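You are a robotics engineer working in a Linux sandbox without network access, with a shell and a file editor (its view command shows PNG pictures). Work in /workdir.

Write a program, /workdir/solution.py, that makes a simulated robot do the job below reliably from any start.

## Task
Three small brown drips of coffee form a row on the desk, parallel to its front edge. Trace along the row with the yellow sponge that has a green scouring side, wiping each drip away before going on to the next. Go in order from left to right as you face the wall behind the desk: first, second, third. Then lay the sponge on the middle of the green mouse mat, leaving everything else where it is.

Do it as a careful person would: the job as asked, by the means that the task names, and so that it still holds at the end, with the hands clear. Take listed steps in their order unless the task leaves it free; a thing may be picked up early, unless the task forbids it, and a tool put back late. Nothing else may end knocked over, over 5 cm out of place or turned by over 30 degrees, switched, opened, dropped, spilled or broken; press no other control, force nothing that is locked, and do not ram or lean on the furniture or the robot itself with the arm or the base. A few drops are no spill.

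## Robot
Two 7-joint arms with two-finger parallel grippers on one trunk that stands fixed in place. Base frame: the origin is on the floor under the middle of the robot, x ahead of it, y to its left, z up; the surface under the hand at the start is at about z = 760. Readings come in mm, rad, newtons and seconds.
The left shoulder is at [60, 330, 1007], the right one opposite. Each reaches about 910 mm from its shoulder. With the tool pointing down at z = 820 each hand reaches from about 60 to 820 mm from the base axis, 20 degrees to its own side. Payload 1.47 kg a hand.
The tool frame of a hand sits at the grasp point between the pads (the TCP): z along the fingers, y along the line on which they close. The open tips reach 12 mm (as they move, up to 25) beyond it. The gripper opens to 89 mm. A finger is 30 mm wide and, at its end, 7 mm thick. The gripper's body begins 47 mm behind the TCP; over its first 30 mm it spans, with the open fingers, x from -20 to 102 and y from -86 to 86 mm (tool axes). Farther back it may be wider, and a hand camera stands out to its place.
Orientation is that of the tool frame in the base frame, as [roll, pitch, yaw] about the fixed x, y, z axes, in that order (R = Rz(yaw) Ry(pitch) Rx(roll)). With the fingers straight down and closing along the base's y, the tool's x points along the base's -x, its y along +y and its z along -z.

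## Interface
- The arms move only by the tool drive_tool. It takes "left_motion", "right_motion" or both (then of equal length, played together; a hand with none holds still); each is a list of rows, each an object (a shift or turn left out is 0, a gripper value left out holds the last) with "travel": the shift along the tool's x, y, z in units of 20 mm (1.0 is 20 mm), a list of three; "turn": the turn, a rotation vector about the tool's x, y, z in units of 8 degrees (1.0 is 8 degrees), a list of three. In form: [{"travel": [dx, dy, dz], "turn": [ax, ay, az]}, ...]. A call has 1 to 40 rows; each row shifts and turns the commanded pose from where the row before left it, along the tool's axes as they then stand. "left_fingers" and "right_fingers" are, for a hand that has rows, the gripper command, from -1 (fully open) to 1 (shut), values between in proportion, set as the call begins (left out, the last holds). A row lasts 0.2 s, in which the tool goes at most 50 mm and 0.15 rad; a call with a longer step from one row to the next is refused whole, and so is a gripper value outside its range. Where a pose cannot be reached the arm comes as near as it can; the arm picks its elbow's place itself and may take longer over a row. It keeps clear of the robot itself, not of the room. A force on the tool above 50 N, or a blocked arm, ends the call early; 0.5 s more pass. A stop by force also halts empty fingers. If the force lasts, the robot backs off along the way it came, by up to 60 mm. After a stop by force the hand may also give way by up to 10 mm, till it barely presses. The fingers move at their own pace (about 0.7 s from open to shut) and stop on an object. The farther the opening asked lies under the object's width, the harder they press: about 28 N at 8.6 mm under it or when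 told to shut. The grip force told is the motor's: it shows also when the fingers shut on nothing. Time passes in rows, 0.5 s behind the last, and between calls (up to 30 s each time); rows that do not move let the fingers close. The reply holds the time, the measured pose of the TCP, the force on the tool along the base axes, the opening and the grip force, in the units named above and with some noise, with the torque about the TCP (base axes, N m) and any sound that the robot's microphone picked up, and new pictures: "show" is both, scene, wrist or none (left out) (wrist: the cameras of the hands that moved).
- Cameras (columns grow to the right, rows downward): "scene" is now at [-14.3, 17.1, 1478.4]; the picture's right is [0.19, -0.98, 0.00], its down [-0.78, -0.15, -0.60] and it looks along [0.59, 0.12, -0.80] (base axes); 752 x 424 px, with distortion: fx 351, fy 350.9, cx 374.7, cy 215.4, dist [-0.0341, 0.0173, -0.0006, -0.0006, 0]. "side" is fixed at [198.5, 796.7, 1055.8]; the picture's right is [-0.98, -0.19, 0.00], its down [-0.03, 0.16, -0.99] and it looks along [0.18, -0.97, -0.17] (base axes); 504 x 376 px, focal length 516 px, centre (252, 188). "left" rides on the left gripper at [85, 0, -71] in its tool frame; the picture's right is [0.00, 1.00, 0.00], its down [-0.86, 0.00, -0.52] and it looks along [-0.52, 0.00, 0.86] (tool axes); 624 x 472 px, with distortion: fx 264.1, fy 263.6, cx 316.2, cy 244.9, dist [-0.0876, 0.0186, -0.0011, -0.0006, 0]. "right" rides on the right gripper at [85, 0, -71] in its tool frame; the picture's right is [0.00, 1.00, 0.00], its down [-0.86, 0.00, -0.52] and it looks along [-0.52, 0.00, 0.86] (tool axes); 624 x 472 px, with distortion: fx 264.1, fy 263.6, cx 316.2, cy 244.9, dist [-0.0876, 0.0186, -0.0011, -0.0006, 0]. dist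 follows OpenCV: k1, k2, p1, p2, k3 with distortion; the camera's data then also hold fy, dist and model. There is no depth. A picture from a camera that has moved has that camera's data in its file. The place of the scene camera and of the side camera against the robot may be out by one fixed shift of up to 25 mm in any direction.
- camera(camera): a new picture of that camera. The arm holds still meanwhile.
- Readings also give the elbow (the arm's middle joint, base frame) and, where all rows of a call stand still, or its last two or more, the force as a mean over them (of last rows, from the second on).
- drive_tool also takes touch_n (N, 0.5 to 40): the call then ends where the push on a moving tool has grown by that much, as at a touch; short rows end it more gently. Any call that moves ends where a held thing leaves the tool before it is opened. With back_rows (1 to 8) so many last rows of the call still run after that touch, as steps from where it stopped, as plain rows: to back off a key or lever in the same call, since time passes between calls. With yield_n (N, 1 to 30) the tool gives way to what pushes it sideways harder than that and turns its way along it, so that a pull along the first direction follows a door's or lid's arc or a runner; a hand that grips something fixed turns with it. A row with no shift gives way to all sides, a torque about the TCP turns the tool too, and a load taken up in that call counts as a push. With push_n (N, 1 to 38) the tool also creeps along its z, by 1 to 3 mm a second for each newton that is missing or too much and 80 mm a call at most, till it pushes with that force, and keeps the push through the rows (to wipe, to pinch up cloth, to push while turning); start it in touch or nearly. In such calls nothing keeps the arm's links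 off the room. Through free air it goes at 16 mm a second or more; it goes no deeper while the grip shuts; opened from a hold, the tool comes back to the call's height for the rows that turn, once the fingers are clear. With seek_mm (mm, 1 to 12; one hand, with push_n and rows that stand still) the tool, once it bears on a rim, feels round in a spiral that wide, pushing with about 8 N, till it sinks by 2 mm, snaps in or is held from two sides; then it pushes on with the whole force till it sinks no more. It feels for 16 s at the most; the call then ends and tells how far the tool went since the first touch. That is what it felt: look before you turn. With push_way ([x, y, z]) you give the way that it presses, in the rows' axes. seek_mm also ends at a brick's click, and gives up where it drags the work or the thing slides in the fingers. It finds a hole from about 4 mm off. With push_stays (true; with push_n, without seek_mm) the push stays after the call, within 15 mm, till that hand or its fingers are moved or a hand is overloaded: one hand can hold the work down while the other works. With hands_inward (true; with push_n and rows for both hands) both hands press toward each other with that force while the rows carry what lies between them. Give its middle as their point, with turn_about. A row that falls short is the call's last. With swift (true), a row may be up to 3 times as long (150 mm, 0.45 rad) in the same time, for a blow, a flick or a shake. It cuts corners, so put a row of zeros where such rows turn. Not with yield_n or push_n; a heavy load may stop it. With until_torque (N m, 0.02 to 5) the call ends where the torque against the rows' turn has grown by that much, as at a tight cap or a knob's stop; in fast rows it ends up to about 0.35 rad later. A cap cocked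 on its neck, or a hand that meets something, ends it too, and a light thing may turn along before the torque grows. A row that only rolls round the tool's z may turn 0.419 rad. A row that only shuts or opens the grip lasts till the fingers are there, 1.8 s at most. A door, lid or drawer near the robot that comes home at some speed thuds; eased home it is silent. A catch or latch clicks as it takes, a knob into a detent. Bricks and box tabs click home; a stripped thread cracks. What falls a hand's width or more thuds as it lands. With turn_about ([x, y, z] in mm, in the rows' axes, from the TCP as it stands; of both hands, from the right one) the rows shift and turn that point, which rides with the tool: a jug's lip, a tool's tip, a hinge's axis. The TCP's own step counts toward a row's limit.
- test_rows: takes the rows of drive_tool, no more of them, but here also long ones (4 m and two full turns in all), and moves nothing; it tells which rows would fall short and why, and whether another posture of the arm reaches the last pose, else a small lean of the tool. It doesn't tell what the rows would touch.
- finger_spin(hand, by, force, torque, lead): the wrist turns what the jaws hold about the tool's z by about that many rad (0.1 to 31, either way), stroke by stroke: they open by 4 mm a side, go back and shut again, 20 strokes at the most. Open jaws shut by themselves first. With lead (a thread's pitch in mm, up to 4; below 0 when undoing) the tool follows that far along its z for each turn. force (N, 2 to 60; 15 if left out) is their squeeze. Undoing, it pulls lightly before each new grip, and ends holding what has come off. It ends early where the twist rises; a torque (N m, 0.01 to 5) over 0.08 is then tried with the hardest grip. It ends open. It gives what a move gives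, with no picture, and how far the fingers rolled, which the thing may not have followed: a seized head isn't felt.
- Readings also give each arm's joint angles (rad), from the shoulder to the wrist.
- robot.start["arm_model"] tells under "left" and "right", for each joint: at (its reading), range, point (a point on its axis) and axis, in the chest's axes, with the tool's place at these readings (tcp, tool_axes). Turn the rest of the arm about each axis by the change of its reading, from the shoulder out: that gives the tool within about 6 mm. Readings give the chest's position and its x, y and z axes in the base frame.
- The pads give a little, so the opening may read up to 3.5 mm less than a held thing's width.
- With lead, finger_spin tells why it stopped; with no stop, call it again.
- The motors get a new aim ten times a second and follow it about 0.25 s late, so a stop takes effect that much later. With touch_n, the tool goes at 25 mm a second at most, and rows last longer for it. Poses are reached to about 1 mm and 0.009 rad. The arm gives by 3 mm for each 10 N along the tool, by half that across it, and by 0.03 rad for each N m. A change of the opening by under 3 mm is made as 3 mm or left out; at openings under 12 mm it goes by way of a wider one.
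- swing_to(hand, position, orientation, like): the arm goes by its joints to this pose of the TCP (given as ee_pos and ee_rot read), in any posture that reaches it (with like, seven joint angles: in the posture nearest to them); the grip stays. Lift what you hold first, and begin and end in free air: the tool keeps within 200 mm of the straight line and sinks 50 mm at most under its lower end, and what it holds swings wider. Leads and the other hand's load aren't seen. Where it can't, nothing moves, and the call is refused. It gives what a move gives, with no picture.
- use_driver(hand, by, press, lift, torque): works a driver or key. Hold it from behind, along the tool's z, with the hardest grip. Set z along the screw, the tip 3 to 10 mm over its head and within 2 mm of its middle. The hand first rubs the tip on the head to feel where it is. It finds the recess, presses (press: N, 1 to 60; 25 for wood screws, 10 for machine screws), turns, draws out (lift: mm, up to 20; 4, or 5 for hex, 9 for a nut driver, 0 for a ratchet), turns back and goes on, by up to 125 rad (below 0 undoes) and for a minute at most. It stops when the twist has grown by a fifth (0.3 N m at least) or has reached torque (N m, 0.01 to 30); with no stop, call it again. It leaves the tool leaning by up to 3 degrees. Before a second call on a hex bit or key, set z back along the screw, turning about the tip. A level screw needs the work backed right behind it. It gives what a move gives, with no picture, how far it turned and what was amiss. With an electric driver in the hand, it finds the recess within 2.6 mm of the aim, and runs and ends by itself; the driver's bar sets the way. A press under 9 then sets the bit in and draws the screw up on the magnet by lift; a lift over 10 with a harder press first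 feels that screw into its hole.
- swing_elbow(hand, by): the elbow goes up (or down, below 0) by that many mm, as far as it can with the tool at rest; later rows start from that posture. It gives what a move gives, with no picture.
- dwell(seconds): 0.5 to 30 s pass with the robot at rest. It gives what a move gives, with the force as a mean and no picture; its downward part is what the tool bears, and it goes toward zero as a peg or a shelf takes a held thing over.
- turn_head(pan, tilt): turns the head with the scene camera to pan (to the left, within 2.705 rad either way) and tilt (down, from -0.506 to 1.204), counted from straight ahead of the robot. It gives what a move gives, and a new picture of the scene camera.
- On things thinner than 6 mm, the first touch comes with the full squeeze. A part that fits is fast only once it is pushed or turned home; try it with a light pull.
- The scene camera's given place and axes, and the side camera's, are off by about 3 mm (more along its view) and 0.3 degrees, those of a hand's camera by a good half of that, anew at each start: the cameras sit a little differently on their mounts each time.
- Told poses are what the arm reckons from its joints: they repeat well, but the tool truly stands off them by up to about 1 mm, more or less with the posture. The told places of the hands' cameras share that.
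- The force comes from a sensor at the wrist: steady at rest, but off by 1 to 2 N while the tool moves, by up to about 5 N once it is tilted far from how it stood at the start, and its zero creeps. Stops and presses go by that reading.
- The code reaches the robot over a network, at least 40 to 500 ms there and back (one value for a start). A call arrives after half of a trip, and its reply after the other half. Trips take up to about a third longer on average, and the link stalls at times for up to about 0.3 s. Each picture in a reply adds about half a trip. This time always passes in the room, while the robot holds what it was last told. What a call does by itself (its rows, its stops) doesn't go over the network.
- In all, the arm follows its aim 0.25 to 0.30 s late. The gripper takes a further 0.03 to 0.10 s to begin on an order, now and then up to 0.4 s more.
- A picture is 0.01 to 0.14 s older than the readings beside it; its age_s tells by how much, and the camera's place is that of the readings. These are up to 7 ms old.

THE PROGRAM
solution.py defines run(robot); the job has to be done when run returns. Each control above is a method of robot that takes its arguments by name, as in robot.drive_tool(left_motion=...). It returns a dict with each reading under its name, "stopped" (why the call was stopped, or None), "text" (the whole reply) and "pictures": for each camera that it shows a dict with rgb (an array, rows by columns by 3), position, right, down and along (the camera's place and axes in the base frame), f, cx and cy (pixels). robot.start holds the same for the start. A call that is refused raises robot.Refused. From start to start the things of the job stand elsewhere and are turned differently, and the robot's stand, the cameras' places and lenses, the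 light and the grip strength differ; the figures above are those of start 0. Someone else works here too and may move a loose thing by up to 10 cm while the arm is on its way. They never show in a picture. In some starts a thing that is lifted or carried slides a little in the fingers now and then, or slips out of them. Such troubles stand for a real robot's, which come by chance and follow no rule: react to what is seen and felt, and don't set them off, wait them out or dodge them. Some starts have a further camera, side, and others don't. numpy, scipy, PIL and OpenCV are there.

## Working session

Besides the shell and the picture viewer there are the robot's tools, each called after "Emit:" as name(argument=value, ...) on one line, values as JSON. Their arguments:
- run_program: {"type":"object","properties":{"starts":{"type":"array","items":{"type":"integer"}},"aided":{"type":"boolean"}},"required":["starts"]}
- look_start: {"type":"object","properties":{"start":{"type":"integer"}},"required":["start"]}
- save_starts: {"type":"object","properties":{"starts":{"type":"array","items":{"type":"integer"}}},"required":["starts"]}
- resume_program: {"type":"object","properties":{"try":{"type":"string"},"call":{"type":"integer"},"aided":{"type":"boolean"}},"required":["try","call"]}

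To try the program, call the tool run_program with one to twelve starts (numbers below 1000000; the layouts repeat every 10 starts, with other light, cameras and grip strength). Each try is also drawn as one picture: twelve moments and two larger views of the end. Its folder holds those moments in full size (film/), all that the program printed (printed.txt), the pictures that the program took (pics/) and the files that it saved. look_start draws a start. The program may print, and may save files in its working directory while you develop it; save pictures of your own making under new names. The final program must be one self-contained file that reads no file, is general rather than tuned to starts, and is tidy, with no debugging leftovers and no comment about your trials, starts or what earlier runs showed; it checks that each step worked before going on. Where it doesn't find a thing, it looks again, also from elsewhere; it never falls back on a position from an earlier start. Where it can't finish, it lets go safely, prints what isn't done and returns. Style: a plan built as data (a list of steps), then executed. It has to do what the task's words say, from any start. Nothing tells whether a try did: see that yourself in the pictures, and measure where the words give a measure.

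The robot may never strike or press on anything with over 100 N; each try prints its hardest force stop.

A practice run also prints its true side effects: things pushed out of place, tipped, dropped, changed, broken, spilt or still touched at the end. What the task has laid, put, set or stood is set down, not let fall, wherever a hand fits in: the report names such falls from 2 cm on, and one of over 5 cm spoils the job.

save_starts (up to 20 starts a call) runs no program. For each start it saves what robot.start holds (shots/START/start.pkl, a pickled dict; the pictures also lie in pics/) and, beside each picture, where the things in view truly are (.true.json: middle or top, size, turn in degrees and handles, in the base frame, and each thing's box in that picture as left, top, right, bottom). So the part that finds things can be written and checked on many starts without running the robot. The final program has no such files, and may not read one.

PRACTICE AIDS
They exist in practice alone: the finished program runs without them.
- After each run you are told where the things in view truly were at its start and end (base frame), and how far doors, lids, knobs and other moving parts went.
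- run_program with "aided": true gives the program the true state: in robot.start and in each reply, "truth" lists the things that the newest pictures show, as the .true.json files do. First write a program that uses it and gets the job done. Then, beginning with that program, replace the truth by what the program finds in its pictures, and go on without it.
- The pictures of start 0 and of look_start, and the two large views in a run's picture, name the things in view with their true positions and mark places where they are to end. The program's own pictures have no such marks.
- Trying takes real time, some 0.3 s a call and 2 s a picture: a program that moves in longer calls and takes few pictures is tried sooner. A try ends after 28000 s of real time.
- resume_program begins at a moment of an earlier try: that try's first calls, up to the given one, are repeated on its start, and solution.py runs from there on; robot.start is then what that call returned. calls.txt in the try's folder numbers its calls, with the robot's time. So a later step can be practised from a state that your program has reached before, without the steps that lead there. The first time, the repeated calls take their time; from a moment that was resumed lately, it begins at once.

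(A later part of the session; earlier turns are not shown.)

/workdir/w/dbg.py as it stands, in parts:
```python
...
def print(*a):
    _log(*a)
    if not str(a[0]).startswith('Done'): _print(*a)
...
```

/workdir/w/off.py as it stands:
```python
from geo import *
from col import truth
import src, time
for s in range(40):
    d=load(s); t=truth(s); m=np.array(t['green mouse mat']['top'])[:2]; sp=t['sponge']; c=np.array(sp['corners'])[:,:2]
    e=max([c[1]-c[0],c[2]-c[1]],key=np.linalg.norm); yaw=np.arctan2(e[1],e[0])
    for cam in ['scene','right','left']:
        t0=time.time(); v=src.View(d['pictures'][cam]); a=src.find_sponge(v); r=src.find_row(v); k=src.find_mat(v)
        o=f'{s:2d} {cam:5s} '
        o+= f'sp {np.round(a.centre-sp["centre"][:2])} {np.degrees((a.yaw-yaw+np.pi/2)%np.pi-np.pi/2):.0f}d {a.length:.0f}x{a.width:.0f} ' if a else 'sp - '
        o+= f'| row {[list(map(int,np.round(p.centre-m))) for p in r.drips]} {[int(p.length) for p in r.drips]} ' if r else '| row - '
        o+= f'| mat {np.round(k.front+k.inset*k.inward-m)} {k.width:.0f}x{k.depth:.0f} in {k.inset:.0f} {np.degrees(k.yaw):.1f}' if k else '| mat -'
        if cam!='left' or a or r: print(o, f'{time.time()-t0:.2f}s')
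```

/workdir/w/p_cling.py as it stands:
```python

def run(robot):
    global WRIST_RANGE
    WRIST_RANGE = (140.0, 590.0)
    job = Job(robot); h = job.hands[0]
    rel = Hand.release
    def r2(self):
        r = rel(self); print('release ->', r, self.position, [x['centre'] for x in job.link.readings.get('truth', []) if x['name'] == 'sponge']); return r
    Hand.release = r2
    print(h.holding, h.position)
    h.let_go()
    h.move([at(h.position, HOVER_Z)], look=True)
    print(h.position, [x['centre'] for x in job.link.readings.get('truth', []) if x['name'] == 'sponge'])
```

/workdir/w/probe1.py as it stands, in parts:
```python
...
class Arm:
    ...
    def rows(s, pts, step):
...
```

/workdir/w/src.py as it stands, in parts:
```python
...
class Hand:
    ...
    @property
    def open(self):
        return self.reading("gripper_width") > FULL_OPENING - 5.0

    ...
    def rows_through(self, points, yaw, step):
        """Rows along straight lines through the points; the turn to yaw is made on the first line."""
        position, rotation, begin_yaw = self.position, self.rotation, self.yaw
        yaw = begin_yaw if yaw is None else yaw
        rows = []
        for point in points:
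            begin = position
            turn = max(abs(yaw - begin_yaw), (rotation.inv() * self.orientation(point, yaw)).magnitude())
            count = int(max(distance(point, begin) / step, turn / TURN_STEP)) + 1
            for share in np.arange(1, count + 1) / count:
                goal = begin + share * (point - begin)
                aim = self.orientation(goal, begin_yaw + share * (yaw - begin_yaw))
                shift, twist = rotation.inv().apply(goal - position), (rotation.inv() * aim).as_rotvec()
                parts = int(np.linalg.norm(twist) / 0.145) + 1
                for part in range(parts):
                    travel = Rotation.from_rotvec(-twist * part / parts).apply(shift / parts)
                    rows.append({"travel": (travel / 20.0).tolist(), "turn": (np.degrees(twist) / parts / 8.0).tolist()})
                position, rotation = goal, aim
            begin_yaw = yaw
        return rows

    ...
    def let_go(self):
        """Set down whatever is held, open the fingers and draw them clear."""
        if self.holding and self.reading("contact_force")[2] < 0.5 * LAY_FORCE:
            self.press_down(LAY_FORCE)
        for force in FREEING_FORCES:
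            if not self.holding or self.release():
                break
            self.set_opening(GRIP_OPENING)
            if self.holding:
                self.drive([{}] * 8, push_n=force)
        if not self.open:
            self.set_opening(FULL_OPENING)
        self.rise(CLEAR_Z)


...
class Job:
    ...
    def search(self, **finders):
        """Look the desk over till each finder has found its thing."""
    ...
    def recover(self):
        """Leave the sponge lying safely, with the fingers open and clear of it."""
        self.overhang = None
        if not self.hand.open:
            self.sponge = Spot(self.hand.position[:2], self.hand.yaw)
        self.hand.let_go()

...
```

View /workdir/w/t.png

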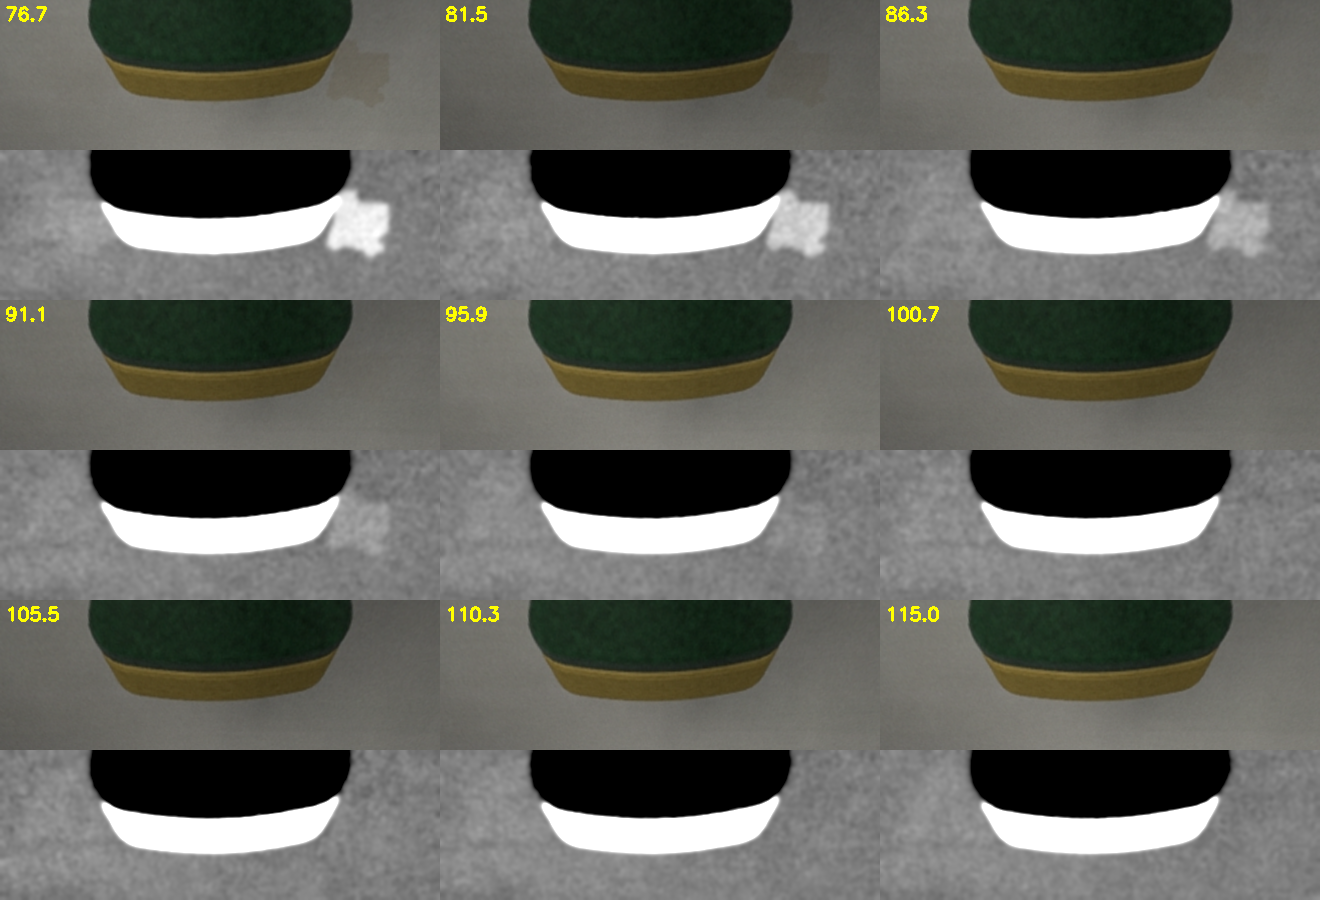

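```bash
cd /workdir && cat w/src.py w/p_cling.py > solution.py
```

```text
(no output)
```

Emit:
resume_program(try="017_start7", call=37, aided=true)

```text
start 7: the program ran to its end; ended at 119 s after 9 calls; force stops 0; side effects: none; picture: runs/024_start7/film.png
truly, at the start (base frame, mm): sponge middle [407.0, -192.0, 776.0]; green mouse mat top [745.0, -60.0, 762.0], turned -90.0 degrees; cream spotted bow hair clip middle [563.0, 258.0, 772.0], turned -2.0 degrees; cream spotted bow hair clip jaw middle [560.0, 253.0, 767.0], turned to -0.0 degrees (shut 0.0, open 24.0); silver bow hair clip middle [571.0, 233.0, 767.0], turned -33.0 degrees; silver bow hair clip jaw middle [568.0, 234.0, 761.0], turned to -0.0 degrees (shut 0.0, open 24.0); pink bear hair clip middle [591.0, 282.0, 768.0], turned -89.0 degrees; long pale pink hair clip middle [612.0, 262.0, 766.0], turned 1.0 degrees; long pale pink hair clip jaw middle [611.0, 262.0, 761.0], turned to -0.0 degrees (shut 0.0, open 24.0); black flat hair clip jaw middle [634.0, 306.0, 776.0], turned to -0.0 degrees (shut 0.0, open 26.0); blue star hair clip middle [627.0, 289.0, 767.0], turned -99.0 degrees; pink flat hair clip jaw middle [632.0, 231.0, 772.0], turned to -0.0 degrees (shut 0.0, open 26.0); pink flat hair clip middle [625.0, 232.0, 766.0], turned 171.0 degrees; lilac flower hair clip middle [641.0, 261.0, 773.0], turned 12.0 degrees; blue star hair clip jaw middle [626.0, 289.0, 761.0], turned to -0.0 degrees (shut 0.0, open 24.0); black flat hair clip middle [640.0, 302.0, 771.0], turned -38.0 degrees
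truly, at the end (base frame, mm): sponge middle [758.0, -57.0, 778.0]; green mouse mat top [745.0, -60.0, 762.0], turned -90.0 degrees; green mouse mat middle [776.0, -55.0, 761.0], turned -92.0 degrees; clear phone case middle [915.0, -115.0, 840.0], turned 0.0 degrees; pink basket right handle middle [924.0, -67.0, 842.0], turned to -0.0 degrees (shut 0.0, open 100.0); dark sunglasses middle [902.0, -7.0, 820.0], turned -90.0 degrees; white face mask middle [849.0, -74.0, 763.0], its own corners [[825.0, -32.0, 762.0], [819.0, -154.0, 764.0], [871.0, -161.0, 763.0], [874.0, 13.0, 764.0]], 100% lying open; black glasses middle [920.0, -15.0, 844.0], turned -89.0 degrees; yellowed phone case middle [914.0, -126.0, 837.0], turned 0.0 degrees; blue basket left handle middle [921.0, -113.0, 842.0], turned to -0.0 degrees (shut 0.0, open 100.0); black glasses left arm middle [924.0, -25.0, 833.0], turned to -0.0 degrees (shut 0.0, open 88.0); dark sunglasses right arm middle [908.0, -7.0, 813.0], turned to 0.0 degrees (shut 0.0, open 88.0); amber phone case middle [914.0, -137.0, 838.0], turned 0.0 degrees; mask ear loop middle [848.0, -165.0, 786.0]; red sweet tin lid middle [808.0, -240.0, 849.0], turned -145.0 degrees; black glasses right arm middle [925.0, -8.0, 835.0], turned to 0.0 degrees (shut 0.0, open 88.0)
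truly, parts that move: cream spotted bow hair clip jaw turns from 0 (shut) to 24 (open) degrees: -0 at the start, -0 to -0 on the way, -0 at the end; silver bow hair clip jaw turns from 0 (shut) to 24 (open) degrees: -0 at the start, -0 to -0 on the way, -0 at the end; long pale pink hair clip jaw turns from 0 (shut) to 24 (open) degrees: -0 at the start, -0 to -0 on the way, -0 at the end; black flat hair clip jaw turns from 0 (shut) to 26 (open) degrees: -0 at the start, -0 to -0 on the way, -0 at the end; pink flat hair clip jaw turns from 0 (shut) to 26 (open) degrees: -0 at the start, -0 to -0 on the way, -0 at the end; blue star hair clip jaw turns from 0 (shut) to 24 (open) degrees: -0 at the start, -0 to -0 on the way, -0 at the end; pink plush hair clip jaw turns from 0 (shut) to 24 (open) degrees: -0 at the start, -0 to -0 on the way, -0 at the end; dark sunglasses left arm turns from 0 (shut) to 88 (open) degrees: -0 at the start, -0 to -0 on the way, -0 at the end
True [743.  -60.1 801.5]
release -> False [743.1 -60.  803.3] [[751.0, -45.0, 781.0]]
release -> True [748.  -58.7 805.1] [[758.0, -57.0, 778.0]]
[748.3 -58.2 932.5] [[758.0, -57.0, 778.0]]
```

```bash
cd /workdir && python - <<'E'
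s = open('w/src.py').read()
assert s.count('def open(self)') == 1
s = s.replace('def open(self)', 'def wide_open(self)').replace('not self.open:', 'not self.wide_open:').replace('not self.hand.open:', 'not self.hand.wide_open:')
open('w/src.py','w').write(s)
E
awk 'length>120{print FILENAME": "FNR": "length}' w/src.py; python -m pyflakes w/src.py 2>&1 | head; python - <<'E'
import re,ast
s=open('/workdir/w/src.py').read(); t=ast.parse(s)
names=[n.name for n in ast.walk(t) if isinstance(n,(ast.FunctionDef,ast.ClassDef))]+re.findall(r'\b[A-Z][A-Z_]{2,}\b',s)
print('used once:',sorted({n for n in names if len(re.findall(r'\b'+n+r'\b',s))<2}))
print([l.strip() for l in s.split('\n') if re.search(r'truth|open\(|start \d|trial|debug',l)])
E
diff w/src_before_cling.py w/src.py; (cd w && python off.py 2>&1 | tail -8); cp w/src.py solution.py; md5sum solution.py w/src.py
```

```text
w/src.py: 379: 121
python3.13: No module named pyflakes
used once: ['CHAIN_APPROX_NONE', 'FILLED', 'MORPH_CLOSE', 'MORPH_OPEN', 'RETR_EXTERNAL']
['def wide_open(self):']
47a48
> FREEING_FORCES = (9.0, 12.0)  # pushes that seat a sponge which clings to an opening finger
227c228
< def sponge_lies_at(view, place, yaw):
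---
> def sponge_lies_at(view, place, yaw, lengthwise=9.0):
233,234c234,236
<             centre = (patch.span(along)[0] + SPONGE_LENGTH / 2) * along + (right + left) / 2 * across
<             if distance(centre, place) < 9.0 and abs(left - right - SPONGE_WIDTH) < 12.0:
---
>             ahead = patch.span(along)[0] + SPONGE_LENGTH / 2 - place @ along
>             aside = (right + left) / 2 - place @ across
>             if abs(ahead) < lengthwise and abs(aside) < 8.0 and abs(left - right - SPONGE_WIDTH) < 12.0:
297a300,302
>     def view(self):
>         return View(self.link.readings["pictures"][self.side])
> 
317a323,326
>     def wide_open(self):
>         return self.reading("gripper_width") > FULL_OPENING - 5.0
> 
>     @property
347a357,362
>     def laying_yaw(self, place, wish):
>         """The yaw nearest the wish that the wrist has room for; a leaning hand faces the way that it leans."""
>         facing = self.azimuth(place) + self.sign * 0.2
>         leaning = self.lean(at(place, GRASP_Z)) > 0.09
>         return facing if leaning or self.sign * (wish - facing) < 0.0 else wish
> 
370c385
<         """Play rows and tell why they were stopped, if they were."""
---
>         """Play rows and tell why they were stopped, if they were. With look, take a picture at the end."""
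380,382d394
<         stopped = self.drive(self.rows_through(points, yaw, step) + [{}], look, **options)
<         if stopped:
<             raise Trouble(f"the {self.side} hand was {stopped}")
384,386c396,402
<         if distance(self.position[:axes], points[-1][:axes]) > 10.0:
<             raise Trouble(f"the {self.side} hand fell short of {np.round(points[-1])}")
<         return View(self.link.readings["pictures"][self.side]) if look else None
---
>         for way in (points, points[-1:]):
>             stopped = self.drive(self.rows_through(way, yaw, step) + [{}], look, **options)
>             if stopped:
>                 raise Trouble(f"the {self.side} hand was {stopped}")
>             if distance(self.position[:axes], points[-1][:axes]) < 10.0:
>                 return self.view() if look else None
>         raise Trouble(f"the {self.side} hand fell short of {np.round(points[-1])}")
392,393c408,409
<     def set_opening(self, opening):
<         self.drive([{}] * 4, **{f"{self.side}_fingers": 1.0 - 2.0 * opening / FULL_OPENING})
---
>     def set_opening(self, opening, look=False):
>         self.drive([{}] * 4, look, **{f"{self.side}_fingers": 1.0 - 2.0 * opening / FULL_OPENING})
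430a447,452
>     def release(self):
>         """Ease the fingers open. Return whether the sponge has stayed midway between them."""
>         self.set_opening(SPONGE_WIDTH + 4.0)
>         self.set_opening(FULL_OPENING, look=True)
>         return sponge_lies_at(self.view(), self.position[:2], self.yaw, lengthwise=SPONGE_LENGTH / 2)
> 
435,436c457,463
<         if self.reading("gripper_width") < FULL_OPENING - 5.0:
<             self.set_opening(SPONGE_WIDTH + 4.0)
---
>         for force in FREEING_FORCES:
>             if not self.holding or self.release():
>                 break
>             self.set_opening(GRIP_OPENING)
>             if self.holding:
>                 self.drive([{}] * 8, push_n=force)
>         if not self.wide_open:
558c585
<         if self.hand.reading("gripper_width") < FULL_OPENING - 5.0:
---
>         if not self.hand.wide_open:
618c645
<         yaw = hand.sign * max(hand.sign * self.mat.yaw, hand.sign * hand.azimuth(self.mat_middle()) + 0.2)
---
>         yaw = hand.laying_yaw(self.mat_middle(), self.mat.yaw)
37 right sp [-2. -1.] 0d 93x63 | row - | mat [9. 5.] 247x190 in 77 -3.1 0.03s
37 left  sp - | row [[-368, 308], [-364, 169], [-367, 26]] [56, 55, 53] | mat [13.  3.] 247x186 in 81 -2.9 0.03s
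38 scene sp [11.  1.] 0d 92x62 | row [[-357, 321], [-353, 177], [-356, 34]] [55, 54, 51] | mat [14. 11.] 251x167 in 62 -2.8 0.03s
38 right sp [-2. -1.] -0d 93x63 | row - | mat [7. 0.] 237x187 in 76 -2.7 0.03s
38 left  sp - | row [[-371, 314], [-366, 174], [-368, 34]] [57, 55, 54] | mat [-7. 14.] 244x162 in 64 -1.9 0.03s
39 scene sp [ 8. -3.] -0d 92x60 | row [[-358, 312], [-354, 170], [-356, 27]] [54, 51, 45] | mat [13. 26.] 203x168 in 60 -2.5 0.03s
39 right sp - | row - | mat [10.  7.] 250x189 in 76 -2.8 0.03s
39 left  sp - | row [[-366, 310], [-363, 170], [-367, 28]] [57, 55, 53] | mat [3. 5.] 247x189 in 66 -2.4 0.03s
7e1ffa453567ed167bc67fcef72b05c4  solution.py
7e1ffa453567ed167bc67fcef72b05c4  w/src.py
```

```bash
cd /workdir && python - <<'E'
s = open('w/src.py').read()
a = '''                    rows.append({"travel": (travel / 20.0).tolist(), "turn": (np.degrees(twist) / parts / 8.0).tolist()})
'''
b = '''                    rows.append({"travel": (travel / 20.0).tolist(),
                                 "turn": (np.degrees(twist) / parts / 8.0).tolist()})
'''
assert s.count(a) == 1
open('w/src.py','w').write(s.replace(a, b))
E
awk 'length>120{print FILENAME": "FNR": "length}' w/src.py; cp w/src.py solution.py; python -c "import solution; print(len(solution.PLAN))"; rm -rf __pycache__; md5sum solution.py
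```

```text
9
3bf2e9358cc7441b3fe12b468b62f8cc  solution.py
```

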